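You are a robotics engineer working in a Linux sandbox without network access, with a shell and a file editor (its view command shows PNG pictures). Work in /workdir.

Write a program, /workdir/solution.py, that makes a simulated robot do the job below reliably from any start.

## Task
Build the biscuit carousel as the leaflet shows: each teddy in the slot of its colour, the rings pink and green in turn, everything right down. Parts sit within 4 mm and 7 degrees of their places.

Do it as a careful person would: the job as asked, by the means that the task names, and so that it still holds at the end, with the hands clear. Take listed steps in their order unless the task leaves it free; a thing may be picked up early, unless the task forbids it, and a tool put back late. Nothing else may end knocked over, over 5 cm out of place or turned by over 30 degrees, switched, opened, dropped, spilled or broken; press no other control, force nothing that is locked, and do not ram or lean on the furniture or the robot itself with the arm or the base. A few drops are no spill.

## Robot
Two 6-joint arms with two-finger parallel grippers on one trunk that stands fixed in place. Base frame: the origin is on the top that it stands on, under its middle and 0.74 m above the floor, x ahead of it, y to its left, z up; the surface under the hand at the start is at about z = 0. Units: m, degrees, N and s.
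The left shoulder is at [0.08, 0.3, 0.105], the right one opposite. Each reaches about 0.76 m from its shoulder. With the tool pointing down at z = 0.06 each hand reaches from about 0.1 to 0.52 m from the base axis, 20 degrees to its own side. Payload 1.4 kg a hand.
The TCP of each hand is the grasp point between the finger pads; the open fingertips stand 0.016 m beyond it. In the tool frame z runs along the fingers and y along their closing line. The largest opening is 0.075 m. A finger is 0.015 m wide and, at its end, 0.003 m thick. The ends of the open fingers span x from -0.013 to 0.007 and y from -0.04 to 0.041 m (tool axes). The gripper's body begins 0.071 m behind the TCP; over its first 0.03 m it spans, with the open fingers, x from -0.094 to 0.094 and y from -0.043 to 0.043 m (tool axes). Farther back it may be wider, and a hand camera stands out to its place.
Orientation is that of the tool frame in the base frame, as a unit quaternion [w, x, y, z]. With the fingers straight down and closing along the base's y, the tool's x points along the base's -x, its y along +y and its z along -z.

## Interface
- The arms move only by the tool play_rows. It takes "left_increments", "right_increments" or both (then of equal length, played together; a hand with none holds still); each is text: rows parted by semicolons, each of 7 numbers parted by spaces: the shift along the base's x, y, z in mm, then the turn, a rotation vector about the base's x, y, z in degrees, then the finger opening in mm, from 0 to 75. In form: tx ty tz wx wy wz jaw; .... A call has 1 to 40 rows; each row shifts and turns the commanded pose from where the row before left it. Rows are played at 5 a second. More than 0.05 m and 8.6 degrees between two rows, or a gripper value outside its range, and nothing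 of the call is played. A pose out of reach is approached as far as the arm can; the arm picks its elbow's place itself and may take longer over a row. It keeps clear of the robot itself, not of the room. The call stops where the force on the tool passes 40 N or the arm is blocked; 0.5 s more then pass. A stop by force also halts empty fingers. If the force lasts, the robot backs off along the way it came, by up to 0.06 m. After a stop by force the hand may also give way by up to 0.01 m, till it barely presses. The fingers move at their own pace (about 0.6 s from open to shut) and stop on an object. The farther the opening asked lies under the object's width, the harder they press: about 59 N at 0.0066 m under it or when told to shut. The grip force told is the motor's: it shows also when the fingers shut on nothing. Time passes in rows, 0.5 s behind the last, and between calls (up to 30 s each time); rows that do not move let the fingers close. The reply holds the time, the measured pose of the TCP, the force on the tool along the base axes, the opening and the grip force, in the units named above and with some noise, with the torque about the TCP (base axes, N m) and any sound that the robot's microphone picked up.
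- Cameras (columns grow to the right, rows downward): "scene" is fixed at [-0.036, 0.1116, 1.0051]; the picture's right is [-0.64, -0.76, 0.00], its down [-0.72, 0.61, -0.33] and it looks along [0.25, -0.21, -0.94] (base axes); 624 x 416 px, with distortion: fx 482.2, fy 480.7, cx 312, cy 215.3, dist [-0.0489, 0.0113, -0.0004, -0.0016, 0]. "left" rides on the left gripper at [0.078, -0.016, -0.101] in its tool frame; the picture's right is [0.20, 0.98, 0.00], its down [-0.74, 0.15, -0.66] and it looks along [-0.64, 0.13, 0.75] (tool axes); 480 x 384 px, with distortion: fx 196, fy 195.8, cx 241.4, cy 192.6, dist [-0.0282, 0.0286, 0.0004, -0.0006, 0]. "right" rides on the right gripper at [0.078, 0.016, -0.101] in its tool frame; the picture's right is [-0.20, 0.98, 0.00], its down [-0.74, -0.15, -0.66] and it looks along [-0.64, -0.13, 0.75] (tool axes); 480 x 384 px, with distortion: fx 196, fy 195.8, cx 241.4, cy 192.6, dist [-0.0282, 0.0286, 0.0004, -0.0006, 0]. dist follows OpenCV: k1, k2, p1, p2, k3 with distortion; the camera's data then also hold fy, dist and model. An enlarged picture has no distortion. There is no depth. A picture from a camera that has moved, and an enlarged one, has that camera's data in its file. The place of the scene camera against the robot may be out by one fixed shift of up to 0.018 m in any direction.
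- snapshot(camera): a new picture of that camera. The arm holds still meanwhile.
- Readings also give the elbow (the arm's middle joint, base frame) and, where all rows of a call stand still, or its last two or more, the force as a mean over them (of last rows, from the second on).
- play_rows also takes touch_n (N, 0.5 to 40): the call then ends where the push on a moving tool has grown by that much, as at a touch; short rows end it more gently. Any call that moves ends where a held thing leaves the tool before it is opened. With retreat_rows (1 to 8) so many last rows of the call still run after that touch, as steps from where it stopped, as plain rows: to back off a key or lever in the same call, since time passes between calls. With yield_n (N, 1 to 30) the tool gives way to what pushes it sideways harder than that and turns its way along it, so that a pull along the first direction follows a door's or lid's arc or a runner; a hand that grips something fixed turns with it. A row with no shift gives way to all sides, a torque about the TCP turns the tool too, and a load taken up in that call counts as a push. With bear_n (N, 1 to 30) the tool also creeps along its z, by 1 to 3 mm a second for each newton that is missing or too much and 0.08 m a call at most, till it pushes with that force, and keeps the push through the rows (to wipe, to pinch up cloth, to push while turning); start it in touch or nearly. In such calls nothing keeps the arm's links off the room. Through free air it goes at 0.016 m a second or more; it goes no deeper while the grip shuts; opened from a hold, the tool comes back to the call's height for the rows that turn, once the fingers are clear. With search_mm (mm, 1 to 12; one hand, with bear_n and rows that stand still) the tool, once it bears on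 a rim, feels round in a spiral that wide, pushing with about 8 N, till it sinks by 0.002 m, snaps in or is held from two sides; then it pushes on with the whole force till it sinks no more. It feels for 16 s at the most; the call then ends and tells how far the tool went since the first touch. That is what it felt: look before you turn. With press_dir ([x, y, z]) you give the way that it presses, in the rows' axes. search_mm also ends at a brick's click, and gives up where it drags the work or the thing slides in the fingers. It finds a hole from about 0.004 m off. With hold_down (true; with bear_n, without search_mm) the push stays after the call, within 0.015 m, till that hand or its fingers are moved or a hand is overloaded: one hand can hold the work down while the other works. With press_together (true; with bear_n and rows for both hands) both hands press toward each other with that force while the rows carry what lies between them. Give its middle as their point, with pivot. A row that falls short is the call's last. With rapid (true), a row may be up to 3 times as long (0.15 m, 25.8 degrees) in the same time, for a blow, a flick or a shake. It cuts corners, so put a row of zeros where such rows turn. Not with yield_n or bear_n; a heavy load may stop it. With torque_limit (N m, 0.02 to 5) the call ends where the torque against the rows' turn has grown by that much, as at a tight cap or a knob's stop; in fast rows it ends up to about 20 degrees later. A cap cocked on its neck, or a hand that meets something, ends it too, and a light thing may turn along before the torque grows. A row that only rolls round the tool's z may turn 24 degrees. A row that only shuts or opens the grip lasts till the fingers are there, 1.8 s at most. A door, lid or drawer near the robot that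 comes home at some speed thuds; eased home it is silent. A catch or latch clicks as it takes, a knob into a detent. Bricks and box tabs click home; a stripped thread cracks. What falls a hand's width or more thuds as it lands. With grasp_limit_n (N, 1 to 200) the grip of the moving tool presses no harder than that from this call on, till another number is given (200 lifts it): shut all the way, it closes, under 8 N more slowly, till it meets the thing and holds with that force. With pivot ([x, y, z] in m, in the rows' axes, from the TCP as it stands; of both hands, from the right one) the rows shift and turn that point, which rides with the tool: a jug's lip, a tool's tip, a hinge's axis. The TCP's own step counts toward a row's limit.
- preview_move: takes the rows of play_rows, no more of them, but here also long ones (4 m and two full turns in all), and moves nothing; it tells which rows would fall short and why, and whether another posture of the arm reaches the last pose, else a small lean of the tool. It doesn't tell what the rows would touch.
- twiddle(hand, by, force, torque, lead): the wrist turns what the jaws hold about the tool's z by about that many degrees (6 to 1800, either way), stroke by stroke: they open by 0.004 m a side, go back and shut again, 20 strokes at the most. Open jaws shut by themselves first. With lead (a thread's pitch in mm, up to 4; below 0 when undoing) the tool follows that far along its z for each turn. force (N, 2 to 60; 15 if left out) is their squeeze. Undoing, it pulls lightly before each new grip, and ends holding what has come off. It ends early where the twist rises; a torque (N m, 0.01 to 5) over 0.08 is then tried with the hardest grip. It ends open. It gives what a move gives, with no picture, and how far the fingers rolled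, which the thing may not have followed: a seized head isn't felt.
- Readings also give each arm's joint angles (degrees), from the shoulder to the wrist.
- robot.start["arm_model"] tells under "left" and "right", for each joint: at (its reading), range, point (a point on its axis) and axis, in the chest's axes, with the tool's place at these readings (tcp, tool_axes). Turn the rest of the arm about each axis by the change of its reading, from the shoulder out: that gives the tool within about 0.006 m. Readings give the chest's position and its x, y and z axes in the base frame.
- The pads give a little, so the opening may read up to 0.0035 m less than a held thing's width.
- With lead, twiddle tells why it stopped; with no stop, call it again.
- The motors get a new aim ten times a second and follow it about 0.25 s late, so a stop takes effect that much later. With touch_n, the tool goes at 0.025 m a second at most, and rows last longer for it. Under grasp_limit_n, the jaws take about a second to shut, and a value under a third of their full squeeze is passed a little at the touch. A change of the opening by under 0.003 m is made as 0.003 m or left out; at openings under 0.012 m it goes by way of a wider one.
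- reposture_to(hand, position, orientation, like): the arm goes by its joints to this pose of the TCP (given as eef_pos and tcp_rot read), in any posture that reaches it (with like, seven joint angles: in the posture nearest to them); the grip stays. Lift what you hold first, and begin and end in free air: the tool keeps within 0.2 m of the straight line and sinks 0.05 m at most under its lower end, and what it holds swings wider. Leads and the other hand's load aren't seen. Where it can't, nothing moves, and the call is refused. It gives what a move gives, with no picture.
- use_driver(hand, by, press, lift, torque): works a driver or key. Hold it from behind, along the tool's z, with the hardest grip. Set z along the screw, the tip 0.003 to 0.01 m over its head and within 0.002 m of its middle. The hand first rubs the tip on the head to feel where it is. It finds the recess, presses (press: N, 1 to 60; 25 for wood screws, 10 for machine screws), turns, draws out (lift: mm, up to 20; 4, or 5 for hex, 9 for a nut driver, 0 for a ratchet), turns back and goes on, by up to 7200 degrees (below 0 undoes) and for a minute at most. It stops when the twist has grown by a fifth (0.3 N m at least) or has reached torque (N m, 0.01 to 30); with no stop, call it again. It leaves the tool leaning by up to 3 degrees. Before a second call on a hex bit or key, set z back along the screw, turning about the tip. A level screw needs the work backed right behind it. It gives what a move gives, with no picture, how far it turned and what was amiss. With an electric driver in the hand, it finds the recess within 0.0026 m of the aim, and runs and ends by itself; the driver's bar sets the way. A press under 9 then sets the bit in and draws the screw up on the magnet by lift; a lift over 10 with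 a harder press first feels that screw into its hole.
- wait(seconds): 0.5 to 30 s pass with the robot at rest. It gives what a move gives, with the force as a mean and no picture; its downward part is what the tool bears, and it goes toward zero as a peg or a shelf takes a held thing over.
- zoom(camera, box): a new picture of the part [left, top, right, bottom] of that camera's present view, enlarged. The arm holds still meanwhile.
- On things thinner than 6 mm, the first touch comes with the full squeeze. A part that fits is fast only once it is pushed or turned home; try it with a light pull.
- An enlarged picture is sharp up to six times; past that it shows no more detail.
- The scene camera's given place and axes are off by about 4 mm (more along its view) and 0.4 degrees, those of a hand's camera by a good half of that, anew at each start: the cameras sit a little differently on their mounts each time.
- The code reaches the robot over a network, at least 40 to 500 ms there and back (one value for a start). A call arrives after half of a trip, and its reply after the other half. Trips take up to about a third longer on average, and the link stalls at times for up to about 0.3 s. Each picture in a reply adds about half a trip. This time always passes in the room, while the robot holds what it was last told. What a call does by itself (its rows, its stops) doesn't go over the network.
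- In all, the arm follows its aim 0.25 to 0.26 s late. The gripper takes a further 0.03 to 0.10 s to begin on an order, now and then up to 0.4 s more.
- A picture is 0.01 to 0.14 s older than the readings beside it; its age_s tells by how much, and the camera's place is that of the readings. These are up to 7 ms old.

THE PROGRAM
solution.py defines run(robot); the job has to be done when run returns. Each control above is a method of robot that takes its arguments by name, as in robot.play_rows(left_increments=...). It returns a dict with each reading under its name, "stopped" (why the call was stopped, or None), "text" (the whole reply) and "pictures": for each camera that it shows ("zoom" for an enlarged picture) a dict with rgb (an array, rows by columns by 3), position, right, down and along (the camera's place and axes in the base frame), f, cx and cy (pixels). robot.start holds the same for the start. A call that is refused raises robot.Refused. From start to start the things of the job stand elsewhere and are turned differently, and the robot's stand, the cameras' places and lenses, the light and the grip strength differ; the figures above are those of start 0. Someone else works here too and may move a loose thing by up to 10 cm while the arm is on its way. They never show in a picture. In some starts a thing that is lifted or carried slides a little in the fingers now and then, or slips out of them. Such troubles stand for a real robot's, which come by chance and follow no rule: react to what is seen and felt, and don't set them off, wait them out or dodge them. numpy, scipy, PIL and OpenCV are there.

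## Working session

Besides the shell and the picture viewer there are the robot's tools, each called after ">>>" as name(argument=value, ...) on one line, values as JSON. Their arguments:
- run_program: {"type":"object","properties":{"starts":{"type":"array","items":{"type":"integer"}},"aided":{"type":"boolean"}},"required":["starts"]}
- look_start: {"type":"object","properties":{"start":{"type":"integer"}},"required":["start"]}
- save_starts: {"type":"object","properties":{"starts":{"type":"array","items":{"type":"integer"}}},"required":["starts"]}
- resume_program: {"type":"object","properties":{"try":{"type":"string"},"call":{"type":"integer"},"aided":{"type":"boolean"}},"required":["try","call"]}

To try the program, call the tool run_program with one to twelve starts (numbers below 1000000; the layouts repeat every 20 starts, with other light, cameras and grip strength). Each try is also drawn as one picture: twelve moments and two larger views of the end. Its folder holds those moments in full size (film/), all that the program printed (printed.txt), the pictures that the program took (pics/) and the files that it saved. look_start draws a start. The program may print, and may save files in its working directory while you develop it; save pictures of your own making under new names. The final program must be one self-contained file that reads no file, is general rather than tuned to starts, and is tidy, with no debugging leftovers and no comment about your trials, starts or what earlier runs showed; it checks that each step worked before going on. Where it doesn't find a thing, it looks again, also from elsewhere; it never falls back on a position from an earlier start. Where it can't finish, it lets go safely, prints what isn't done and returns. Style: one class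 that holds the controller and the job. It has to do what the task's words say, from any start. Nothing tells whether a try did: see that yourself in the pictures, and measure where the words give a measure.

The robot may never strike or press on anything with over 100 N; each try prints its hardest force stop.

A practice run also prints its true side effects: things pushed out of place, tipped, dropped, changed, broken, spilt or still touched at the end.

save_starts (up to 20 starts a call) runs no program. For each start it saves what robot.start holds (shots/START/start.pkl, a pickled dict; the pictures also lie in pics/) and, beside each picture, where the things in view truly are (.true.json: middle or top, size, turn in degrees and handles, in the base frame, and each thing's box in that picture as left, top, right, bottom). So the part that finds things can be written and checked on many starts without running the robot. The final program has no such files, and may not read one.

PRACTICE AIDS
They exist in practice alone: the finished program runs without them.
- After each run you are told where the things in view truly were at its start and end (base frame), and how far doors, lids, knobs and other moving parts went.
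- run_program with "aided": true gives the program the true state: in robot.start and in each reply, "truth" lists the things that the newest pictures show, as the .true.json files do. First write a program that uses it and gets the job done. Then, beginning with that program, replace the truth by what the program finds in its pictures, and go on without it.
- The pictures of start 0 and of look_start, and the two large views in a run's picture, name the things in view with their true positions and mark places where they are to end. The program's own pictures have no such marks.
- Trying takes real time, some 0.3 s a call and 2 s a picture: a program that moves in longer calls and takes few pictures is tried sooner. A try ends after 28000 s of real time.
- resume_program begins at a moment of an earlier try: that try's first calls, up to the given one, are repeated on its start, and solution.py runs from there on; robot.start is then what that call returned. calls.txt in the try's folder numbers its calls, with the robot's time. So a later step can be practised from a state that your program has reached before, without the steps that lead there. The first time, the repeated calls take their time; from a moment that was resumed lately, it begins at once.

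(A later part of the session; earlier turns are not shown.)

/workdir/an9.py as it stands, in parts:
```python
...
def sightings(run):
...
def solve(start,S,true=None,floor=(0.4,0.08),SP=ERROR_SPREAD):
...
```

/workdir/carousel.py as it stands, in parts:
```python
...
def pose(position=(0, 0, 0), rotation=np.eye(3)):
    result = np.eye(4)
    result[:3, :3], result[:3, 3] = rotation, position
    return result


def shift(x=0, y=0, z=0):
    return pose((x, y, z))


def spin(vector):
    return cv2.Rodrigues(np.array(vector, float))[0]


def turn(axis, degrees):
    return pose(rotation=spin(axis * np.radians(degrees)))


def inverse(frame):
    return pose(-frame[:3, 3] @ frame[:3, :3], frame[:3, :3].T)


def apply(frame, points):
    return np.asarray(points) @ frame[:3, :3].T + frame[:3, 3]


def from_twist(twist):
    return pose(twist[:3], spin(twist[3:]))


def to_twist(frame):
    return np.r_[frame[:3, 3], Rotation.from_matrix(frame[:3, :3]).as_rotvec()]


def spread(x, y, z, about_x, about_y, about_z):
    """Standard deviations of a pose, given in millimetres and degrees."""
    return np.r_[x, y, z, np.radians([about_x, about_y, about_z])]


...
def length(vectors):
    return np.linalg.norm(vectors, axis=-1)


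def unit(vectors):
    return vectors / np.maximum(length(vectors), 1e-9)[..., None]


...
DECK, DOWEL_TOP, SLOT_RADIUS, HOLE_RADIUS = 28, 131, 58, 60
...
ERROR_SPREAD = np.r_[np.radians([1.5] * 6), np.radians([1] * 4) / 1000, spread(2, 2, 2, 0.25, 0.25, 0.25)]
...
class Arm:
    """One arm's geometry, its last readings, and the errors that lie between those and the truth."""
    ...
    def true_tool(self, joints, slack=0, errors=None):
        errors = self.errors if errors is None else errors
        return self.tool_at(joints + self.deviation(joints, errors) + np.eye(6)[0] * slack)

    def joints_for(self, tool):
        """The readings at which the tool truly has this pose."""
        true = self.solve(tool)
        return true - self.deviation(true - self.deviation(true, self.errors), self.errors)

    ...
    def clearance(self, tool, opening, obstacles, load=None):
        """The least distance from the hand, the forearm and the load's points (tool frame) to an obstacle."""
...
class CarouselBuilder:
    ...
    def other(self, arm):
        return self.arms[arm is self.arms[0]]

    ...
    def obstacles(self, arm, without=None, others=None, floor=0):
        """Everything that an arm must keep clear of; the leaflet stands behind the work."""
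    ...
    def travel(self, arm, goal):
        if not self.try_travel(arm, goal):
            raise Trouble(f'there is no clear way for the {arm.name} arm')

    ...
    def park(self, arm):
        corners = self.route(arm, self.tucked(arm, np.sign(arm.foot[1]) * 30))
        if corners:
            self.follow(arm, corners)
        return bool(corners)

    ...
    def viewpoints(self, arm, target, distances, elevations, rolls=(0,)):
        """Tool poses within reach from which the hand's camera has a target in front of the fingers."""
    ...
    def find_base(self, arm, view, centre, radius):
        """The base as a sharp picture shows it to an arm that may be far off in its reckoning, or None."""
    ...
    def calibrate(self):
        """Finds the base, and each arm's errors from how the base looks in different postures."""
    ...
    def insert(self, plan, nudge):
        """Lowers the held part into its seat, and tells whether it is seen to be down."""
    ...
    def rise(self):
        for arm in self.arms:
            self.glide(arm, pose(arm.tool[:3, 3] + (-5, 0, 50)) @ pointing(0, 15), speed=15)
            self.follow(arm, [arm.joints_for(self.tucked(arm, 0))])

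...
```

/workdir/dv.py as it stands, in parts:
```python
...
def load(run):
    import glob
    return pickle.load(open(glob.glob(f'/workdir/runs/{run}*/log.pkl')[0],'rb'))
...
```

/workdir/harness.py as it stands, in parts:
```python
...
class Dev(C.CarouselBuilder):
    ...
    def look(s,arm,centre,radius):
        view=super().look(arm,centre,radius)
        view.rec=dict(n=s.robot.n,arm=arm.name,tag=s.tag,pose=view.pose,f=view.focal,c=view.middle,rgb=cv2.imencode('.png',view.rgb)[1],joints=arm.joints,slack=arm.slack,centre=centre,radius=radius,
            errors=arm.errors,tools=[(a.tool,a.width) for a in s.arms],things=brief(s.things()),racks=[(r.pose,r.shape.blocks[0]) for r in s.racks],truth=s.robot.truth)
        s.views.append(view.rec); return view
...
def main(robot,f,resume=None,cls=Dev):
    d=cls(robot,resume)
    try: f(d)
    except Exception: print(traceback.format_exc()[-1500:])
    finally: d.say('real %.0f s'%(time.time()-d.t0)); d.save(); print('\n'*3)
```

```bash
cd /workdir; cat harness.py; cat ed.py; cat an9.py; cat an10.py; cat dv.py; cat build.sh; ls runs; ls shots
```

```text
"""dev harness: logs robot calls and views"""
import pickle, time, traceback, glob, numpy as np, cv2
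import carousel as C, dv
from carousel import *
from dv import show
class Logged:
    def __init__(s,robot): s.r=robot; s.start=robot.start; s.Refused=robot.Refused; s.log=[]; s.t=0; s.n=0; s.truth=None; s.last={}
    def __getattr__(s,name):
        f=getattr(s.r,name)
        def g(**kw):
            r=f(**kw); s.n+=1; s.t=r.get('time_s',s.t); s.truth=r.get('truth',s.truth)
            if name!='zoom': s.last=r
            if r.get('stopped'): print('   STOPPED',r['stopped'])
            for line in r['text'].split('\n'):
                if 'sound' in line.lower() or 'heard' in line.lower(): print('   SOUND',line[:200])
            for k in r:
                if 'reach' in k and name=='play_rows': print('   SHORT',k,r[k])
            s.log.append(dict(name=name,kw=kw,r={k:v for k,v in r.items() if k!='pictures'})); return r
        return g
def brief(ts): return [(t.kind,t.colour,t.pose.copy()) for t in ts if t.kind not in('fixture','gripper','limb')]
class Dev(C.CarouselBuilder):
    def __init__(s,robot,resume=None):
        if resume:
            st=pickle.load(open(glob.glob('/workdir/runs/%s*/state_%d.pkl'%resume)[0],'rb')); start=st.pop('start0'); s.__dict__.update(st); s.robot=Logged(robot); s.robot.n=resume[1]; s.robot.start=start
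            for t in s.things():
                if t.kind!='fixture': t.shape=shape_of(t.kind,t.colour)
            for a in s.arms: a.__dict__.setdefault('failed_at',[]); a.__dict__.setdefault('squeeze',0)
            for a,b in zip(s.seats,[x for y in leaflet_steps() for x in y]): a.pose,a.depth=b.pose,b.depth
        else: super().__init__(Logged(robot))
        s.views=[]; s.moves=[]; s.t0=time.time(); s.tag=''
        fit0=C.fit
        def fit(views,things,freedoms,others=(),*a,**k):
            r=fit0(views,things,freedoms,others,*a,**k); s.lastfit=(views,things,others,r); s.fits=getattr(s,'fits',[])[-3:]+[r]; return r
        C.fit=fit
    def say(s,*a): print('[%d t%.0f]'%(s.robot.n,s.robot.t),*a,flush=True)
    def checkpoint(s):
        st={k:v for k,v in s.__dict__.items() if k not in('robot','views','moves','lastfit','fits')}; st['start0']=s.robot.start
        pickle.dump(st,open('state_%d.pkl'%s.robot.n,'wb')); s.say('checkpoint')
    def play(s,arm,path,in_touch=False):
        q0=arm.joints; l0=arm.solve(arm.command)-q0
        try: super().play(arm,path,in_touch)
        finally: s.moves.append(dict(n=s.robot.n,arm=arm.name,q0=q0,l0=l0,path=np.array(path),q=arm.joints,touch=in_touch))
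    def glide(s,arm,goal,speed=8,in_touch=False):
        a=arm.tool; super().glide(arm,goal,speed,in_touch)
        if arm.load and speed<8: s.say('  glide',(goal[:3,3]-a[:3,3]).round(1),'miss',(apply(arm.tool,arm.load_pose[:3,3])-apply(goal,arm.load_pose[:3,3])).round(1),'F',s.robot.last[arm.name+'_force'],'sq',arm.squeeze)
    def look(s,arm,centre,radius):
        view=super().look(arm,centre,radius)
        view.rec=dict(n=s.robot.n,arm=arm.name,tag=s.tag,pose=view.pose,f=view.focal,c=view.middle,rgb=cv2.imencode('.png',view.rgb)[1],joints=arm.joints,slack=arm.slack,centre=centre,radius=radius,
            errors=arm.errors,tools=[(a.tool,a.width) for a in s.arms],things=brief(s.things()),racks=[(r.pose,r.shape.blocks[0]) for r in s.racks],truth=s.robot.truth)
        s.views.append(view.rec); return view
    def true(s,thing):
        T=[t for t in s.robot.truth or [] if thing.kind in t['name']]
        if not T: return ''
        t=min(T,key=lambda t:length(np.array(t['centre'])*1000-thing.centre)); return 'TRUE %s yaw %s tilt %s'%(np.array(t['centre'])*1000,t['yaw'],t['tilt'])
    def locate(s,part,view,aside=()):
        was=part.pose; s.best=0
        try: super().locate(part,view,aside)
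        finally:
            s.say(' locate v%d'%(len(s.views)-1),part.kind,'like %.2f'%s.best,part.centre.round(1),'moved',show(inverse(was)@part.pose),s.true(part)); view.rec['fitted']=(view.pose,brief([part]))
    def settle_part(s,*a):
        r=super().settle_part(*a); s.best=max(getattr(s,'best',0),r); s.likes=getattr(s,'likes',{}); a[0].like=r; return r
    def take_stock(s,view,*a):
        n=len(s.loose); super().take_stock(view,*a); s.say('stock v%d'%(len(s.views)-1),*['%s %.2f %s;'%(p,p.like,p.foot.round()) for p in s.loose[n:]]); view.rec['fitted']=(view.pose,brief(s.loose[n:]))
    def sight(s,seat,part,arm):
        was=part.pose; r=None; s.fits=[]; s.lastfit=None
        try: r=super().sight(seat,part,arm); return r
        finally:
          if s.lastfit:
            views,things,others,res=s.lastfit; F=arm.tool@PAD if part is arm.load else pose(part.centre)
            for v in views: v.rec['fitted']=(v.pose,brief(things))
            s.say(' sight v%d'%(len(s.views)-2),part.kind,*['%.2f/%d %.2f/%d;'%(q.share(things[0]),q.expected[things[0]],q.share(things[1]),q.expected[things[1]]) for q in s.fits],'part',show(inverse(F)@part.pose@inverse(was)@F),'base',r and show(inverse(s.base.pose)@r[0]),s.true(part))
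    def grip(s,arm,*a):
        n=s.robot.n; super().grip(arm,*a); s.say(' held width %.1f force %s steps %d'%(arm.width,arm.squeeze,s.robot.n-n))
    def watching_posts(s,p):
        r=super().watching_posts(p); s.say('PLAN',p.seat,p.arm.name,'cost %.0f tilt %.0f width %d short %d posts %d'%(p.cost,angle(p.grasp[:3,2],-Z),p.width,p.short,len(r))); s.tag=str(p.seat); return r
    def aim(s,p):
        g=super().aim(p); s.say('   above',(apply(p.arm.tool,p.arm.load_pose[:3,3])-apply(g,p.arm.load_pose[:3,3])).round(1)); return g
    def complete(s,seat):
        s.checkpoint(); super().complete(seat)
    def recover(s):
        s.say('RECOVER',[(a.name,str(a.load),a.squeeze,round(a.width,1)) for a in s.arms]); super().recover()
    def inspect(s,*a):
        r=super().inspect(*a); s.say(' INSPECT',np.round(r,1)); return r
    def save(s): pickle.dump(dict(start=s.robot.start,log=s.robot.log,views=s.views,moves=s.moves,errors=[a.errors for a in s.arms]),open('log.pkl','wb'))
_init=C.View.__init__
def init(self,picture,*a,**k): _init(self,picture,*a,**k); self.rgb=picture['rgb']
C.View.__init__=init
def main(robot,f,resume=None,cls=Dev):
    d=cls(robot,resume)
    try: f(d)
    except Exception: print(traceback.format_exc()[-1500:])
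    finally: d.say('real %.0f s'%(time.time()-d.t0)); d.save(); print('\n'*3)
def sub(path,a,b):
    s=open(path).read(); assert s.count(a)==1,(path,s.count(a),a[:60]); open(path,'w').write(s.replace(a,b))
def between(path,a,b,new):
    s=open(path).read(); i=s.index(a); j=s.index(b,i); open(path,'w').write(s[:i]+new+s[j:])
A,B,V,D,J=['src/'+n+'.py' for n in('a_geometry','b_shapes','c_vision','d_arm','e_job')]
import pickle,numpy as np,dv,glob,sys,lay,os
from carousel import *
def sightings(run):
    fn=f'v/sight_{run}.pkl'
    if os.path.exists(fn): return pickle.load(open(fn,'rb'))
    L=dv.load(run); d=CarouselBuilder(type('R',(),dict(start=L['start']))); out=[]
    n=int(run.split('start')[1]); t=lay.truth(n%20)['carousel base'][0]; true=shift(*t[0][:2])@turn(Z,t[1]+90)
    class No(Exception): pass
    def look(*a): raise No
    d.look=look
    for k,r in enumerate(L['views']):
        if r['radius'] not in (260,130,100,95): break
        v=dv.mkview(L,k); arm=d.arms[r['arm']=='right']
        try: s=d.find_base(arm,v,r['centre'],300 if k==0 else 130)
        except No: s=None
        if s: out.append((r['arm'],r['joints'],r['slack'],inverse(v.pose)@s[1],inverse(s[2])@s[1],s[3]))
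    res=(L['start'],true,out); pickle.dump(res,open(fn,'wb')); return res
def solve(start,S,true=None,floor=(0.4,0.08),SP=ERROR_SPREAD):
    A={n:Arm(n,start) for n in('left','right')}
    W=[np.linalg.cholesky(np.linalg.inv(np.linalg.inv(s[5])+np.diag(spread(*[floor[0]]*3,*[floor[1]]*3)**2))).T for s in S]
    def res(x,raw=False):
        E=dict(zip(A,x[3:].reshape(2,-1)*SP)); base=shift(*x[:2])@turn(Z,x[2]) if true is None else true; m=[x[3:]]
        for (n,q,sl,ic,f,_),w in zip(S,W):
            a=A[n]; cam=a.true_tool(q,sl,E[n])@a.mount@from_twist(E[n][10:]); tw=to_twist(f@inverse(cam@ic)@base@inverse(f)); m.append(np.r_[tw[:3],np.degrees(tw[3:])] if raw else w@tw)
        return m if raw else np.concatenate(m)
    r=least_squares(res,np.r_[350,-100,0,np.zeros(2*len(SP))]); return r,res(r.x,True)[1:]
if __name__=='__main__':
  for run in sys.argv[1:]:
    start,true,S=sightings(run)
    for T in (None,true):
        r,raw=solve(start,S,T); print(run,'cost',round(2*r.cost),r.x[:3].round(1),true[:2,3]); E=r.x[3:].reshape(2,-1)*ERROR_SPREAD
        for e in E: print('  ',np.degrees(e[:6]).round(2),(np.degrees(e[6:10])*1000).round(2),e[10:13].round(1),np.degrees(e[13:]).round(2))
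        if len(sys.argv)==2 and T is None:
            for s,x in zip(S,raw): print('     ',s[0][0],x.round(1))
from an9 import *
def solve2(start,S,true,extra,name):
    a=Arm(name,start); S=[s for s in S if s[0]==name]
    W=[np.linalg.cholesky(np.linalg.inv(np.linalg.inv(s[5])+np.diag(spread(*[.4]*3,*[.08]*3)**2))).T for s in S]
    def res(x):
        E=x[:16]*ERROR_SPREAD; y=x[16:]*extra; m=[x]
        F=pose(a.foot)@from_twist(y[:6])@pose(-a.foot)
        for (n,q,sl,ic,f,_),w in zip(S,W):
            ic=ic.copy(); c=apply(ic,(0,0,DECK)); ic[:3,3]+=c*(0,0,1)*y[6]
            cam=F@a.true_tool(q,sl,E)@a.mount@from_twist(E[10:]); m.append(w@to_twist(f@inverse(cam@ic)@true@inverse(f)))
        return np.concatenate(m)
    r=least_squares(res,np.zeros(23)); return round(2*r.cost),r.x[16:]*extra,r.x[:16]*ERROR_SPREAD
for run in sys.argv[1:]:
    start,true,S=sightings(run)
    for name in('left','right'):
        for lab,ex in (('none',np.zeros(7)),('foot xyz',np.r_[20,20,20,0,0,0,0]),('foot tilt',np.r_[0,0,0,.03,.03,0,0]),('focal',np.r_[np.zeros(6),.03]),('all',np.r_[20,20,20,.03,.03,0,.03])):
            c,y,E=solve2(start,S,true,ex,name); print(run,name,'%-9s'%lab,c,y[:3].round(1),np.degrees(y[3:5]).round(2),round(y[6]*100,2),'|',np.degrees(E[:6]).round(1),(np.degrees(E[6:10])*1000).round(1),E[10:13].round(1))
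"""dev drawing helpers for carousel views"""
import numpy as np, cv2, pickle
import carousel as C
from mont import montage
np.set_printoptions(precision=2,suppress=True,linewidth=170)
def picpose(p):
    R=np.c_[p['right'],p['down'],p['along']]; u,_,v=np.linalg.svd(R); return C.pose(np.array(p['position'])*1000,u@v)
def overlay(view,things,others=(),up=1,crop=None,gamma=0.7,match=True):
    im=(255*(np.clip(view.colours,0,255)/255.)**gamma).astype(np.uint8)
    im=cv2.resize(im,None,fx=up,fy=up,interpolation=cv2.INTER_CUBIC)
    for t in things:
        P,n,pa=view.edges(t,[*things,*others,*view.robot])
        if not len(P): continue
        uv=view.project(C.apply(t.pose,P)); sc=view.scale(t.centre); off,found=view.match(uv,n,pa,max(2,0.8*sc)); noise=np.hypot(0.4,0.2*sc)
        for u,o,f in zip(uv,off,found):
            col=(0,255,255) if (f and abs(o)<2.5*noise) or not match else (255,0,0)
            q=(u+0.5)*up-0.5; cv2.circle(im,(int(q[0]*16),int(q[1]*16)),14,col,-1,cv2.LINE_AA,4)
    if crop is not None:
        c=((view.project(crop[0])+0.5)*up).astype(int); r=crop[1]
        im=cv2.copyMakeBorder(im,r,r,r,r,cv2.BORDER_CONSTANT); c=np.clip(c,0,view.size*up).astype(int); im=im[c[1]:c[1]+2*r,c[0]:c[0]+2*r]
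    return im
def show(T): v=C.to_twist(T); return np.r_[v[:3],np.degrees(v[3:])].round(1)
def load(run):
    import glob
    return pickle.load(open(glob.glob(f'/workdir/runs/{run}*/log.pkl')[0],'rb'))
def mkview(L,k,robot=True):
    v=L['views'][k]; rgb=cv2.imdecode(v['rgb'],1)
    view=C.View(dict(rgb=rgb,f=v['f'],cx=v['c'][0],cy=v['c'][1]),v['pose']); view.rgb=rgb
    if robot:
        for name,(tool,w) in zip(('left','right'),v['tools']): view.robot+=C.Arm(name,L['start']).bodies(tool,w)
    return view
def raw(L,ks,cols=4,scale=1,name='m'):
    ks=[k for k in ks if k<len(L['views'])]
    montage([cv2.imdecode(L['views'][k]['rgb'],1) for k in ks],cols,name,['%d n%d %s %s'%(k,L['views'][k]['n'],L['views'][k]['arm'][0],L['views'][k]['tag']) for k in ks],scale)
def fitted(run,ks,cols=3,up=1,name='m',dots=True):
    L=load(run) if isinstance(run,str) else run; ims=[]; ks=[k for k in ks if k<len(L['views'])]
    for k in ks:
        r=L['views'][k]; v=mkview(L,k); P,T=r.get('fitted',(v.pose,[])); v.pose=P; T=[C.Thing(*t) for t in T]
        others=[o for o in (C.Thing(*t) for t in r['things']) if not any(o.kind==t.kind and C.length(o.centre-t.centre)<15 for t in T)]
        ims.append(overlay(v,T if dots else [],others,up=up)[::-1,::-1])
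    montage(ims,cols,name,['%d n%d %s'%(k,L['views'][k]['n'],L['views'][k]['arm'][0]) for k in ks])
#!/bin/sh
cd /workdir && cat src/[a-z]_*.py > carousel.py
002_start1
003_start0
004_start0
005_start5
006_start12
006_start4
007_start4
008_start4
009_start4
010_start4
011_start4
012_start4
013_start4
014_start4
015_start4
016_start4
017_start4
018_start4
019_start4
020_start4
021_start4
022_start4
023_start4
024_start4
025_start0
025_start1
025_start2
026_start4
0
1
10
11
12
13
14
15
16
17
18
19
2
3
4
5
6
7
8
9
```

```bash
cd /workdir; export OMP_NUM_THREADS=1 OPENBLAS_NUM_THREADS=1; ls runs/026_start4 runs/025_start1; cat solution.py; python3 - <<'E'
import dv,numpy as np
for run in ('025_start0','025_start1','025_start2'):
    L=dv.load(run)
    print(run)
    for k,v in enumerate(L['views'][:22]):
        T=[t for t in (v['truth'] or []) if 'base' in t['name']]
        print(k,v['arm'][0],v['radius'],[(np.round(np.array(t['centre'])*1000),t['yaw'],t['tilt']) for t in T])
E
```

```text
runs/025_start1:
calls.txt
film
film.png
log.pkl
pics
printed.txt
solution.py
state_40.pkl

runs/026_start4:
arms.pkl
calls.txt
film
film.png
log.pkl
pics
printed.txt
solution.py
import sys; sys.path.insert(0,'/workdir')
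from harness import *
import re
def go(d):
    d.rise(); d.surveyed=True; rng=np.random.default_rng(1); S=[]; R=d.robot.r
    for it in range(14):
        w=d.arms[it%2]; a=d.other(w); d.park(a)
        T=list(d.viewpoints(w,np.array([350,rng.uniform(-200,100),100]),(290,370,460),(22,35,50)))
        T=[t for t in T if t[2,3]>170 and w.clearance(t,75,d.obstacles(w,floor=150))>30]
        for k in rng.permutation(len(T)):
            try:
                if d.try_travel(w,T[k]): break
            except Trouble: pass
        ob=Obstacles(w.bodies(w.tool,75)); n=0
        for tr in range(3000):
            q1=a.solve(pose((rng.uniform(150,450),rng.uniform(-250,250),rng.uniform(30,300)))@pointing(rng.uniform(-130,130),rng.uniform(0,60)))
            if room_to_turn(q1)<3 or a.clearance(a.tool_at(q1),75,ob)>0: continue
            cnt=min(40,max(int(rows_between(a,a.joints,q1)*1.5),10)); path=np.linspace(a.joints,q1,400)
            cl=[]; 
            for i in range(0,400,8):
                cl.append(a.clearance(a.tool_at(path[i]),75,ob))
                if cl[-1]<75: break
            i0=max(i-8,0); path=np.r_[np.linspace(a.joints,path[i0],15)[1:],path[i0+6::6][:26]]
            if min(a.room_from_itself(a.tool_at(q)) for q in path[::2])<5 or min(a.clearance(a.tool_at(q),75,Obstacles([fixture(shift(),drum(70,0,1000))])) for q in path[::2])<10: continue
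            last=a.command; rows=[]
            for q in path:
                c=a.tool_at(q); st=np.r_[c[:3,3]-last[:3,3],np.degrees(to_twist(c@inverse(last))[3:])]; last=c; rows.append(' '.join('%.3f'%v for v in (*st,75)))
            try: r=R.preview_move(**{a.name+'_increments':';'.join(rows)})
            except Exception as e: print('ref',str(e)[:100]); continue
            m=re.search(r'row (\d+)[^\n]*other arm',r['text'])
            S.append((a.name,path,w.joints,int(m.group(1)) if m else None,r['text'][:600])); n+=1
            if n>=14: break
        pickle.dump(S,open('arms.pkl','wb'))
    print(len(S),sum(s[3] is not None for s in S),S[0][4])
def run(robot): main(robot,go)
025_start0
0 r 260 [(array([ 342., -109.,   65.]), -89.0, 0)]
1 l 130 [(array([ 342., -109.,   65.]), -89.0, 0)]
2 l 130 [(array([ 342., -109.,   65.]), -89.0, 0)]
3 l 130 [(array([ 342., -109.,   65.]), -89.0, 0)]
4 l 100 [(array([ 342., -109.,   65.]), -89.0, 0)]
5 l 100 [(array([ 342., -109.,   65.]), -89.0, 0)]
6 l 100 [(array([ 342., -109.,   65.]), -89.0, 0)]
7 l 100 [(array([ 342., -109.,   65.]), -89.0, 0)]
8 l 100 [(array([ 342., -109.,   65.]), -89.0, 0)]
9 r 130 [(array([ 342., -109.,   65.]), -89.0, 0)]
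10 r 130 [(array([ 342., -109.,   65.]), -89.0, 0)]
11 r 100 [(array([ 342., -109.,   65.]), -89.0, 0)]
12 r 100 [(array([ 342., -109.,   65.]), -89.0, 0)]
13 r 100 [(array([ 342., -109.,   65.]), -89.0, 0)]
14 r 100 [(array([ 342., -109.,   65.]), -89.0, 0)]
15 r 100 [(array([ 342., -109.,   65.]), -89.0, 0)]
16 l 170 [(array([ 342., -109.,   65.]), -89.0, 0)]
17 r 170 [(array([ 342., -109.,   65.]), -89.0, 0)]
18 l 170 [(array([ 342., -109.,   65.]), -89.0, 0)]
19 r 170 [(array([ 342., -109.,   65.]), -89.0, 0)]
20 l 170 [(array([ 342., -109.,   65.]), -89.0, 0)]
21 l 170 [(array([ 342., -109.,   65.]), -89.0, 0)]
025_start1
0 r 260 [(array([ 368., -104.,   65.]), -92.0, 0)]
1 l 130 [(array([ 368., -104.,   65.]), -92.0, 0)]
2 l 130 [(array([ 368., -104.,   65.]), -92.0, 0)]
3 l 130 [(array([ 368., -104.,   65.]), -92.0, 0)]
4 l 100 [(array([ 368., -104.,   65.]), -92.0, 0)]
5 l 100 [(array([ 368., -104.,   65.]), -92.0, 0)]
6 l 100 [(array([ 368., -104.,   65.]), -92.0, 0)]
7 l 100 [(array([ 368., -104.,   65.]), -92.0, 0)]
8 l 100 [(array([ 368., -104.,   65.]), -92.0, 0)]
9 r 130 [(array([ 368., -104.,   65.]), -92.0, 0)]
10 r 130 [(array([ 368., -104.,   65.]), -92.0, 0)]
11 r 100 [(array([ 368., -104.,   65.]), -92.0, 0)]
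12 r 100 [(array([ 368., -104.,   65.]), -92.0, 0)]
13 r 100 [(array([ 368., -104.,   65.]), -92.0, 0)]
14 r 100 [(array([ 368., -104.,   65.]), -92.0, 0)]
15 r 100 [(array([ 368., -104.,   65.]), -92.0, 0)]
16 l 170 [(array([ 368., -104.,   65.]), -92.0, 0)]
17 r 170 [(array([ 368., -104.,   65.]), -92.0, 0)]
18 l 170 [(array([ 368., -104.,   65.]), -92.0, 0)]
19 r 170 [(array([ 368., -104.,   65.]), -92.0, 0)]
20 l 170 [(array([ 368., -104.,   65.]), -92.0, 0)]
21 l 170 [(array([ 368., -104.,   65.]), -92.0, 0)]
025_start2
0 r 260 [(array([ 352., -260.,   65.]), -92.0, 0)]
1 r 260 [(array([ 352., -260.,   65.]), -92.0, 0)]
2 l 130 [(array([ 352., -260.,   65.]), -92.0, 0)]
3 l 130 [(array([ 352., -260.,   65.]), -92.0, 0)]
4 l 130 [(array([ 352., -260.,   65.]), -92.0, 0)]
5 l 100 [(array([ 352., -260.,   65.]), -92.0, 0)]
6 l 100 [(array([ 352., -260.,   65.]), -92.0, 0)]
7 l 100 [(array([ 352., -260.,   65.]), -92.0, 0)]
8 l 100 [(array([ 352., -260.,   65.]), -92.0, 0)]
9 l 100 [(array([ 352., -260.,   65.]), -92.0, 0)]
10 r 130 [(array([ 352., -260.,   65.]), -92.0, 0)]
11 r 130 [(array([ 352., -260.,   65.]), -92.0, 0)]
12 r 100 [(array([ 352., -260.,   65.]), -92.0, 0)]
13 r 100 [(array([ 352., -260.,   65.]), -92.0, 0)]
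14 r 100 [(array([ 352., -260.,   65.]), -92.0, 0)]
15 r 100 [(array([ 352., -260.,   65.]), -92.0, 0)]
16 r 100 [(array([ 352., -260.,   65.]), -92.0, 0)]
17 l 170 [(array([ 352., -260.,   65.]), -92.0, 0)]
18 r 170 [(array([ 352., -260.,   65.]), -92.0, 0)]
19 l 170 [(array([ 352., -260.,   65.]), -92.0, 0)]
20 l 170 [(array([ 352., -260.,   65.]), -92.0, 0)]
21 l 170 [(array([ 352., -260.,   65.]), -92.0, 0)]
```

```bash
cd /workdir; export OMP_NUM_THREADS=1 OPENBLAS_NUM_THREADS=1; python3 - <<'E'
import pickle,numpy as np
np.set_printoptions(precision=4,suppress=True,linewidth=170)
for n in range(20):
    s=pickle.load(open(f'shots/{n}/start.pkl','rb'))
    m=s['arm_model']
    print(n,s['chest position'] if 'chest position' in s else [k for k in s], np.array(s['chest axes']).ravel())
    if n<3:
        print({k:(v if k!='joints' else None) for k,v in m['right'].items()} if isinstance(m['right'],dict) else m['right'])
E
```

```text
0 [-0.0001, -0.0001, 0.1051] [1. 0. 0. 0. 1. 0. 0. 0. 1.]
{'at': [0.49, 25.45, 0.0, 73.7, 81.93, 89.45, -0.32], 'range': [[-148.0, 173.0], [-88.0, 118.0], [0.0, 0.0], [2.0, 175.0], [-88.0, 88.0], [2.0, 178.0], [-118.0, 118.0]], 'point': [[0.06, -0.3, -0.0409], [0.08, -0.2998, 0.0], [0.08, -0.2998, 0.0], [0.1934, -0.2988, 0.2384], [0.4448, -0.2967, 0.2587], [0.4829, -0.2964, 0.184], [0.4428, -0.2964, 0.1494]], 'axis': [[0.0, 0.0, 1.0], [-0.0085, 1.0, 0.0], [0.0, 0.0, 0.0], [-0.0085, 1.0, 0.0], [-0.0085, 1.0, 0.0], [-0.9998, -0.0085, 0.0188], [-0.0189, 0.0094, -0.9998]], 'slides': [False, False, False, False, False, False, False], 'tcp': [0.3963, -0.2958, 0.0193], 'tool_axes': [[-0.9997, -0.014, 0.0188], [-0.0138, 0.9999, 0.0096], [-0.0189, 0.0094, -0.9998]]}
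1 [0.0002, 0.0, 0.1052] [1. 0. 0. 0. 1. 0. 0. 0. 1.]
{'at': [0.46, 25.07, 0.0, 73.72, 81.6, 89.65, 0.64], 'range': [[-148.0, 173.0], [-88.0, 118.0], [0.0, 0.0], [2.0, 175.0], [-88.0, 88.0], [2.0, 178.0], [-118.0, 118.0]], 'point': [[0.06, -0.3, -0.0409], [0.08, -0.2998, 0.0], [0.08, -0.2998, 0.0], [0.1918, -0.2989, 0.2392], [0.4431, -0.2969, 0.261], [0.4821, -0.2966, 0.1868], [0.4424, -0.2967, 0.1518]], 'axis': [[0.0, 0.0, 1.0], [-0.008, 1.0, 0.0], [0.0, 0.0, 0.0], [-0.008, 1.0, 0.0], [-0.008, 1.0, 0.0], [-0.9999, -0.008, 0.0068], [-0.0068, 0.006, -1.0]], 'slides': [False, False, False, False, False, False, False], 'tcp': [0.3975, -0.2958, 0.0211], 'tool_axes': [[-1.0, 0.0031, 0.0069], [0.0031, 1.0, 0.006], [-0.0068, 0.006, -1.0]]}
2 [0.0, -0.0, 0.1051] [1. 0. 0. 0. 1. 0. 0. 0. 1.]
{'at': [0.46, 25.38, 0.0, 73.66, 81.86, 89.63, 0.56], 'range': [[-148.0, 173.0], [-88.0, 118.0], [0.0, 0.0], [2.0, 175.0], [-88.0, 88.0], [2.0, 178.0], [-118.0, 118.0]], 'point': [[0.06, -0.3, -0.0409], [0.08, -0.2998, 0.0], [0.08, -0.2998, 0.0], [0.1931, -0.2989, 0.2386], [0.4445, -0.2969, 0.2594], [0.4829, -0.2966, 0.1848], [0.4428, -0.2967, 0.1501]], 'axis': [[0.0, 0.0, 1.0], [-0.0081, 1.0, 0.0], [0.0, 0.0, 0.0], [-0.0081, 1.0, 0.0], [-0.0081, 1.0, 0.0], [-0.9998, -0.0081, 0.0155], [-0.0155, 0.0063, -0.9999]], 'slides': [False, False, False, False, False, False, False], 'tcp': [0.3968, -0.2958, 0.0198], 'tool_axes': [[-0.9999, 0.0018, 0.0156], [0.0018, 1.0, 0.0062], [-0.0155, 0.0063, -0.9999]]}
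3 [-0.0001, -0.0, 0.105] [1. 0. 0. 0. 1. 0. 0. 0. 1.]
4 [0.0001, 0.0001, 0.1052] [1. 0. 0. 0. 1. 0. 0. 0. 1.]
5 [0.0001, -0.0, 0.1047] [1. 0. 0. 0. 1. 0. 0. 0. 1.]
6 [0.0, 0.0001, 0.1048] [1. 0. 0. 0. 1. 0. 0. 0. 1.]
7 [-0.0, 0.0002, 0.105] [1. 0. 0. 0. 1. 0. 0. 0. 1.]
8 [0.0001, 0.0, 0.105] [1. 0. 0. 0. 1. 0. 0. 0. 1.]
9 [-0.0002, -0.0001, 0.1049] [1. 0. 0. 0. 1. 0. 0. 0. 1.]
10 [-0.0, 0.0, 0.1051] [1. 0. 0. 0. 1. 0. 0. 0. 1.]
11 [0.0, 0.0001, 0.1051] [1. 0. 0. 0. 1. 0. 0. 0. 1.]
12 [-0.0, 0.0001, 0.1051] [1. 0. 0. 0. 1. 0. 0. 0. 1.]
13 [-0.0, 0.0, 0.105] [1. 0. 0. 0. 1. 0. 0. 0. 1.]
14 [-0.0001, 0.0002, 0.105] [1. 0. 0. 0. 1. 0. 0. 0. 1.]
15 [-0.0, 0.0002, 0.105] [1. 0. 0. 0. 1. 0. 0. 0. 1.]
16 [-0.0001, -0.0002, 0.105] [1. 0. 0. 0. 1. 0. 0. 0. 1.]
17 [-0.0002, 0.0001, 0.1051] [1. 0. 0. 0. 1. 0. 0. 0. 1.]
18 [0.0, -0.0001, 0.1049] [1. 0. 0. 0. 1. 0. 0. 0. 1.]
19 [-0.0001, -0.0, 0.105] [1. 0. 0. 0. 1. 0. 0. 0. 1.]
```

```bash
cd /workdir; export OMP_NUM_THREADS=1 OPENBLAS_NUM_THREADS=1; time python3 an10.py 025_start0 025_start1 025_start2 | cut -c1-190; python3 an9.py 025_start1
```

```text
025_start0 left none      194 [0. 0. 0.] [0. 0.] 0.0 | [-0.7 -0.7 -1.1 -0.3 -1.7 -2.9] [ 1.6  3.1 -2.3 -0.3] [ 0.5  4.8 -4.3]
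025_start0 left foot xyz  102 [-5.6  1.8  7.9] [0. 0.] 0.0 | [-0.3 -0.2  0.1 -1.6 -1.7 -2.6] [ 0.4  2.  -0.1 -1.1] [ 1.   1.7 -1.6]
025_start0 left foot tilt 93 [ 0. -0. -0.] [-0.26 -0.83] 0.0 | [-0.6 -0.2 -0.2 -0.8 -1.6 -3.1] [ 1.2  2.1 -1.7  1.6] [ 1.6  4.4 -3.1]
025_start0 left focal     190 [0. 0. 0.] [0. 0.] -0.6 | [-0.7 -0.7 -1.2 -0.3 -1.7 -2.9] [ 1.6  3.2 -2.3 -0.1] [ 0.6  4.7 -2.5]
025_start0 left all       50 [-0.8  3.2  6.9] [ 0.03 -0.77] -0.85 | [-0.8 -0.1  0.8 -1.8 -1.6 -3.2] [0.6 1.2 0.1 0.5] [1.7 2.1 0.7]
025_start0 right none      177 [0. 0. 0.] [0. 0.] 0.0 | [ 0.6 -0.3  0.3  0.   2.1  3.9] [ 0.9 -2.6 -2.3 -1.5] [ 2.4  1.1 -2.8]
025_start0 right foot xyz  145 [-3.5  2.3 -0.8] [0. 0.] 0.0 | [ 0.   0.1 -0.3  0.4  2.1  3.5] [-0.  -2.5 -2.6 -1.8] [ 1.4  0.  -1.5]
025_start0 right foot tilt 81 [-0. -0. -0.] [-0.   -0.95] 0.0 | [ 0.5  0.2  0.6 -0.3  2.   4.1] [ 0.4 -2.6 -1.8  1.1] [ 0.5  1.2 -1.1]
025_start0 right focal     174 [0. 0. 0.] [0. 0.] -0.82 | [ 0.6 -0.3  0.3  0.   2.1  3.9] [ 0.9 -2.6 -2.4 -1.4] [ 2.4  1.  -0.5]
025_start0 right all       75 [-1.   0.7 -2.8] [ 0.09 -0.91] 0.04 | [ 0.3  0.6 -0.2  0.3  2.   3.9] [-0.2 -2.7 -2.4  1. ] [ 0.5  0.9 -0.7]
025_start1 left none      74 [0. 0. 0.] [0. 0.] 0.0 | [ 0.1 -0.5 -0.8  0.1 -0.2  2.8] [ 0.8  1.1  0.5 -0.6] [-1.6 -0.1 -1.8]
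025_start1 left foot xyz  64 [-2.3 -1.2 -0.6] [0. 0.] 0.0 | [ 0.4 -0.4 -1.2  0.2 -0.2  3. ] [ 0.6  1.4  0.6 -0.9] [-1.4 -0.1 -1.5]
025_start1 left foot tilt 39 [-0.  0.  0.] [ 0.05 -0.51] 0.0 | [ 0.1 -0.4 -0.4 -0.1 -0.2  2.6] [0.7 0.8 0.2 0.1] [-0.9 -0.2 -1.3]
025_start1 left focal     73 [0. 0. 0.] [0. 0.] -0.36 | [ 0.1 -0.5 -0.8  0.1 -0.2  2.8] [ 0.9  1.1  0.5 -0.5] [-1.7 -0.1 -0.6]
025_start1 left all       26 [ 5.4  3.3 -1.5] [ 0.31 -0.99] 0.09 | [-0.5 -0.4 -0.6 -0.  -0.1  1.8] [0.7 0.9 0.1 0.1] [-0.7 -0.1 -2.1]
025_start1 right none      661 [0. 0. 0.] [0. 0.] 0.0 | [-2.1  3.4 -5.   5.  -0.5 -3.3] [-8.1  6.7 -0.3 -4.5] [-2.2 -9.7  9.4]
025_start1 right foot xyz  189 [16.8  2.9  1.1] [0. 0.] 0.0 | [-0.8 -0.   0.6  3.9 -0.3 -2.3] [-1.   0.4 -0.1 -1. ] [-0.3 -1.5 -1. ]
025_start1 right foot tilt 643 [ 0. -0. -0.] [ 0.36 -0.31] 0.0 | [-2.1  3.8 -4.8  4.8 -0.5 -3.4] [-8.4  6.7 -0.1 -3.6] [-2.  -9.5 10.2]
025_start1 right focal     653 [0. 0. 0.] [0. 0.] 1.05 | [-2.1  3.4 -5.   5.  -0.5 -3.3] [-8.   6.6  0.2 -4.4] [-2.2 -9.6  6.5]
025_start1 right all       112 [20.7  0.7 -0.2] [-0.01 -1.  ] -1.19 | [-0.3  0.4  1.2  3.6 -0.4 -1.7] [-1.1 -0.  -0.4  0.8] [-0.9 -0.1  2.6]
025_start2 left none      93 [0. 0. 0.] [0. 0.] 0.0 | [ 1.1  0.9 -0.8  2.2  0.3 -0.4] [-1.5  1.   0.6  0.6] [-1.4 -1.1 -1.9]
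025_start2 left foot xyz  78 [-1.5 -2.1  3. ] [0. 0.] 0.0 | [ 1.3  0.6  0.4  1.7  0.3 -0.3] [-1.2 -0.2 -0.   1.1] [-1.2 -0.6 -2.4]
025_start2 left foot tilt 64 [0. 0. 0.] [ 0.17 -0.49] 0.0 | [ 1.3  1.3 -0.5  2.2  0.5 -0.7] [-1.9  0.2  0.1  0.5] [-1.  -0.6 -2.1]
025_start2 left focal     93 [0. 0. 0.] [0. 0.] 0.09 | [ 1.1  0.9 -0.8  2.2  0.3 -0.4] [-1.5  0.9  0.6  0.6] [-1.4 -1.1 -2.2]
025_start2 left all       40 [ 9.1  2.1 -1.6] [ 0.39 -1.12] -0.29 | [ 0.6  0.8 -0.   2.3  0.6 -1.5] [-1.3 -0.4 -0.4  1. ] [-0.5 -0.1 -2.5]
025_start2 right none      206 [0. 0. 0.] [0. 0.] 0.0 | [ 0.7  0.6 -1.2  0.9  1.2 -1. ] [-2.6 -0.3 -0.8 -3.4] [ 0.3 -3.9  1.5]
025_start2 right foot xyz  194 [2.5 1.4 0.4] [0. 0.] 0.0 | [ 0.5 -0.1 -0.3  0.4  1.2 -1.2] [-1.4 -0.1 -0.6 -3.3] [-0.  -1.6 -0.7]
025_start2 right foot tilt 65 [-0.  0.  0.] [ 0.07 -1.29] 0.0 | [ 0.6  1.6 -0.9  0.5  1.1 -1. ] [-3.4 -0.4 -0.2 -0.5] [-0.1 -4.6  3.4]
025_start2 right focal     205 [0. 0. 0.] [0. 0.] 0.57 | [ 0.7  0.6 -1.3  0.9  1.2 -1. ] [-2.6 -0.4 -0.7 -3.4] [ 0.3 -3.9 -0. ]
025_start2 right all       20 [ 6.1  1.  -0.5] [ 0.11 -1.49] -0.38 | [ 0.6  0.3  1.1 -0.4  1.2 -1. ] [-0.6 -0.  -0.2  0.3] [-0.6  0.5 -0.5]
025_start1 cost 268 [ 357.  -115.    -3.9] [ 368. -104.]
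   [-1.67 -0.08 -1.41  0.19 -0.23  2.88] [ 0.07  1.62  0.78 -0.94] [-1.5 -1.1 -0.3] [-0.01 -0.1   0.08]
   [-2.48  0.22  0.09  4.11 -0.33 -2.13] [-1.43  0.83 -0.54 -1.21] [-0.  -1.8 -0.7] [-0.3  -0.08 -0.15]
      r [ 0.7 -0.9  0.3 -0.2 -0.2 -0.2]
      l [-0.8 -0.6  0.6  0.  -0.3  0.1]
      l [ 0.3 -0.1 -0.7  0.2 -0.   0.1]
      l [ 0.9 -0.7 -0.2 -0.3 -0.3 -0. ]
      l [ 0.7 -0.4 -0.4 -0.2 -0.2 -0.1]
      l [-0.5  0.5 -0.6  0.1 -0.2  0.2]
      l [ 0.7  0.1  1.1  0.4 -0.1  0.2]
      l [-0.1  0.3 -0.3  0.2 -0.   0. ]
      l [ 0.4 -0.7 -0.6 -0.1 -0.1  0.1]
      r [-1.1  0.  -1.4  0.2 -0.2 -0.1]
      r [ 0.6 -0.8  1.1 -0.  -0.5 -0.5]
      r [ 1.5 -0.7 -0.2 -0.2 -0.7  0.4]
      r [-1.   1.6 -1.  -0.3 -0.1  0.3]
      r [ 1.   0.6 -0.6  0.1 -0.6 -0.2]
      r [ 0.7  1.1 -0.6  0.2  0.  -0.2]
      r [-0.  -0.1  0.9 -0.3 -0.  -0.2]
025_start1 cost 735 [  114.8  3134.4 -2101.4] [ 368. -104.]
   [ 0.09 -0.52 -0.85  0.1  -0.2   2.82] [ 0.85  1.14  0.5  -0.61] [-1.6 -0.1 -1.8] [-0.06 -0.08  0.11]
   [-2.07  3.42 -5.    5.04 -0.51 -3.33] [-8.13  6.69 -0.31 -4.54] [-2.2 -9.7  9.4] [-0.04  0.26  0.2 ]
real	0m11.869s
user	0m11.581s
sys	0m0.071s
```

```bash
cd /workdir; export OMP_NUM_THREADS=1 OPENBLAS_NUM_THREADS=1; cat > an11.py <<'E'
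from an9 import *
np.set_printoptions(linewidth=200)
SP=np.r_[np.radians([.8,.8,1,2.2,2,3]),ERROR_SPREAD[6:]]
def solve2(start,S,true,extra,name):
    a=Arm(name,start); S=[s for s in S if s[0]==name]
    W=[np.linalg.cholesky(np.linalg.inv(np.linalg.inv(s[5])+np.diag(spread(*[.4]*3,*[.08]*3)**2))).T for s in S]
    def res(x):
        E=x[:16]*SP; y=x[16:]*extra; m=[x]
        F=pose(a.foot)@from_twist(y[:6])@pose(-a.foot)
        for (n,q,sl,ic,f,_),w in zip(S,W):
            q=q+y[7:13]*(q-np.radians([0,25,74,60,0,0]))
            cam=F@a.true_tool(q,sl,E)@a.mount@from_twist(E[10:])
            c=apply(true,(0,0,DECK)); ax=unit(np.cross(Z,c-cam[:3,3])); T=pose(c)@pose(rotation=spin(ax*y[6]))@pose(-c)@true
            m.append(w@to_twist(f@inverse(cam@ic)@T@inverse(f)))
        return np.concatenate(m)
    r=least_squares(res,np.zeros(16+len(extra))); return round(2*r.cost),r.x[16:]*extra,r.x[:16]*SP
def ex(foot=0,tilt=0,view=0,gain=0): return np.r_[[foot]*3,tilt,tilt,0,view,[gain]*6]
for run in sys.argv[1:]:
    start,true,S=sightings(run)
    for name in('left','right'):
        for lab,e in (('none',ex()),('tilt',ex(tilt=.03)),('view',ex(view=.03)),('gain',ex(gain=.02)),('view+gain',ex(view=.03,gain=.02)),('view+foot',ex(view=.03,foot=20))):
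            c,y,E=solve2(start,S,true,e,name); print(run[4:],name[0],'%-9s'%lab,c,y[:3].round(1),np.degrees(y[[3,4,6]]).round(2),(y[7:]*100).round(1),'|',np.degrees(E[:6]).round(1))
E
python3 an11.py 025_start0 025_start1 025_start2 | sed 's/  */ /g' | cut -c1-150
```

```text
start0 l none 193 [0. 0. 0.] [0. 0. 0.] [0. 0. 0. 0. 0. 0.] | [-0.7 -0.7 -1.1 -0.3 -1.7 -2.9]
start0 l tilt 90 [-0. 0. 0.] [-0.26 -0.84 0. ] [0. 0. 0. 0. 0. 0.] | [-0.6 -0.2 -0.2 -0.8 -1.6 -3.2]
start0 l view 188 [0. 0. 0.] [0. 0. 0.17] [0. 0. 0. 0. 0. 0.] | [-0.7 -0.6 -1.3 -0.2 -1.7 -2.9]
start0 l gain 109 [ 0. -0. 0.] [-0. -0. 0.] [ 1.1 0.5 -0. -0.6 0.6 0. ] | [-0.1 -0.6 -0.3 -0.1 -1.7 -2.9]
start0 l view+gain 101 [ 0. -0. 0.] [0. 0. 0.42] [ 0.8 0. -0.4 -1.5 -0.1 0.1] | [-0.3 -0.4 -1.2 0.8 -1.7 -2.9]
start0 l view+foot 79 [-5.7 1.5 9.4] [0. 0. 0.39] [0. 0. 0. 0. 0. 0.] | [-0.3 0. 0.2 -1.6 -1.7 -2.6]
start0 r none 171 [0. 0. 0.] [0. 0. 0.] [0. 0. 0. 0. 0. 0.] | [ 0.6 -0.3 0.3 0. 2.1 4. ]
start0 r tilt 75 [0. 0. 0.] [-0.01 -0.95 0. ] [0. 0. 0. 0. 0. 0.] | [ 0.5 0.2 0.6 -0.3 2. 4.2]
start0 r view 126 [0. 0. 0.] [0. 0. 0.69] [0. 0. 0. 0. 0. 0.] | [ 0.6 -0.1 -0.1 0.3 2.1 4. ]
start0 r gain 108 [-0. -0. -0.] [ 0. -0. -0.] [ 0.6 1.6 0.9 2.8 1.2 -0.1] | [ 0.4 0.4 0.3 -1.1 2.1 4. ]
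start0 r view+gain 101 [ 0. 0. -0.] [ 0. -0. 0.48] [ 0.4 1. 0.5 2.2 0.5 -0. ] | [ 0.5 0.5 -0.3 -0.4 2.1 4. ]
start0 r view+foot 93 [-3.9 2.2 1.6] [0. 0. 0.72] [0. 0. 0. 0. 0. 0.] | [-0. 0.2 -0.2 0.2 2.1 3.5]
start1 l none 72 [0. 0. 0.] [0. 0. 0.] [0. 0. 0. 0. 0. 0.] | [ 0.1 -0.5 -0.8 0.1 -0.2 2.9]
start1 l tilt 37 [ 0. -0. 0.] [ 0.04 -0.51 0. ] [0. 0. 0. 0. 0. 0.] | [ 0.1 -0.4 -0.4 -0.1 -0.2 2.6]
start1 l view 69 [0. 0. 0.] [0. 0. 0.16] [0. 0. 0. 0. 0. 0.] | [ 0.1 -0.4 -1. 0.2 -0.2 2.9]
start1 l gain 62 [0. 0. 0.] [-0. -0. -0.] [0.5 0.5 0.4 0.4 0.5 0. ] | [ 0.3 -0.4 -0.6 0. -0.2 2.9]
start1 l view+gain 62 [ 0. -0. -0.] [-0. -0. 0.08] [0.5 0.4 0.3 0.2 0.3 0.1] | [ 0.3 -0.4 -0.7 0.2 -0.2 2.9]
start1 l view+foot 58 [-2.3 -1.4 0.6] [0. 0. 0.18] [0. 0. 0. 0. 0. 0.] | [ 0.4 -0.3 -0.9 0.1 -0.2 3.1]
start1 r none 682 [0. 0. 0.] [0. 0. 0.] [0. 0. 0. 0. 0. 0.] | [-2.1 3.3 -4.8 5. -0.5 -3.4]
start1 r tilt 666 [ 0. -0. -0.] [ 0.34 -0.27 0. ] [0. 0. 0. 0. 0. 0.] | [-2.1 3.7 -4.6 4.8 -0.5 -3.5]
start1 r view 673 [0. 0. 0.] [0. 0. 0.29] [0. 0. 0. 0. 0. 0.] | [-2.1 3.5 -5. 5.1 -0.5 -3.4]
start1 r gain 388 [0. 0. 0.] [0. 0. 0.] [ 0.9 -3.2 1.3 0.8 2.4 -0.2] | [-2.5 0. -2.3 4.1 -0.6 -3.4]
start1 r view+gain 377 [-0. -0. 0.] [ 0. -0. -0.51] [ 1.3 -2.6 1.8 1.7 3.2 -0.3] | [-2.6 -0.1 -1.7 3.4 -0.6 -3.4]
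start1 r view+foot 141 [16.7 2.9 3.2] [0. 0. 0.69] [0. 0. 0. 0. 0. 0.] | [-0.8 0.2 0.6 3.8 -0.3 -2.4]
start2 l none 94 [0. 0. 0.] [0. 0. 0.] [0. 0. 0. 0. 0. 0.] | [ 1.1 0.9 -0.7 2.2 0.3 -0.5]
start2 l tilt 66 [ 0. -0. 0.] [ 0.19 -0.46 0. ] [0. 0. 0. 0. 0. 0.] | [ 1.3 1.2 -0.5 2.2 0.5 -0.7]
start2 l view 93 [0. 0. 0.] [ 0. 0. -0.09] [0. 0. 0. 0. 0. 0.] | [ 1.1 0.8 -0.5 2.1 0.3 -0.4]
start2 l gain 79 [ 0. 0. -0.] [-0. -0. -0.] [ 0.6 -0.7 -0.2 -0.3 0.3 -0.1] | [ 1.4 0.1 -0.3 2.3 0.2 -0.5]
start2 l view+gain 73 [ 0. -0. -0.] [ 0. 0. -0.32] [ 0.9 -0.7 -0.3 0. 0.8 -0.2] | [ 1.6 -0.2 0.6 1.6 0.2 -0.5]
start2 l view+foot 78 [-1.3 -2.6 3.1] [0. 0. 0.11] [0. 0. 0. 0. 0. 0.] | [ 1.3 0.6 0.3 1.8 0.3 -0.3]
start2 r none 207 [0. 0. 0.] [0. 0. 0.] [0. 0. 0. 0. 0. 0.] | [ 0.7 0.6 -1.2 0.9 1.2 -1. ]
start2 r tilt 68 [0. 0. 0.] [ 0.06 -1.27 0. ] [0. 0. 0. 0. 0. 0.] | [ 0.6 1.6 -0.8 0.5 1.1 -1. ]
start2 r view 124 [0. 0. 0.] [0. 0. 0.96] [0. 0. 0. 0. 0. 0.] | [ 0.6 1.2 -1.8 1.3 1.2 -1. ]
start2 r gain 62 [ 0. -0. -0.] [-0. -0. -0.] [ 1. -0.4 1.8 0.7 3.1 0. ] | [ 0.5 -0.5 0.2 -0.9 1.2 -1.1]
start2 r view+gain 54 [0. 0. 0.] [-0. -0. 0.49] [ 0.8 -1. 1.2 -0.4 2.2 0.1] | [ 0.6 -0.4 -0.6 0.1 1.2 -1.1]
start2 r view+foot 81 [3.4 1.1 5.3] [0. 0. 1.19] [0. 0. 0. 0. 0. 0.] | [ 0.6 0.1 0.5 -0.1 1.2 -1.1]
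```

```bash
cd /workdir; cat > solution.py <<'E'
import sys; sys.path.insert(0,'/workdir')
from harness import *
def go(d):
    d.rise(); d.calibrate(); rng=np.random.default_rng(2); out=[]
    for arm in d.arms:
        d.park(d.other(arm)); ob=d.obstacles(arm); tools=[]
        for k in range(6):
            tools+=[t for t in d.viewpoints(arm,d.base.foot+DECK*Z+rng.normal(0,35,3)*(1,1,.3),tuple(rng.uniform(230,540,3)),tuple(rng.uniform(22,85,3)),tuple(rng.uniform(-90,90,3))) if arm.clearance(t,75,ob)>35]
        P=np.array([arm.joints_for(t) for t in tools]); W=np.array([2,2,2,1,1,.5]); nov=rng.random(len(P))
        for k in range(42):
            i=np.argmax(nov); nov=np.minimum(nov if k else np.inf,length((P-P[i])*W))
            try: d.travel(arm,tools[i])
            except Trouble as e: print(e); continue
            v=d.look(arm,d.base.foot+DECK*Z,100); s=d.find_base(arm,v,d.base.foot,60)
            if s: out.append((arm.name,arm.joints,arm.slack,inverse(s[0].pose)@s[1],inverse(s[2])@s[1],s[3],arm.solve(arm.command)-arm.joints,d.robot.last[arm.name+'_joint angles']))
    t=[t for t in d.robot.truth if 'base' in t['name']][0]
    pickle.dump((d.robot.start,shift(*np.array(t['centre'][:2])*1000)@turn(Z,t['yaw']+90),out),open('big.pkl','wb')); print(len(out))
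def run(robot): main(robot,go)
E
```

```text
(no output)
```

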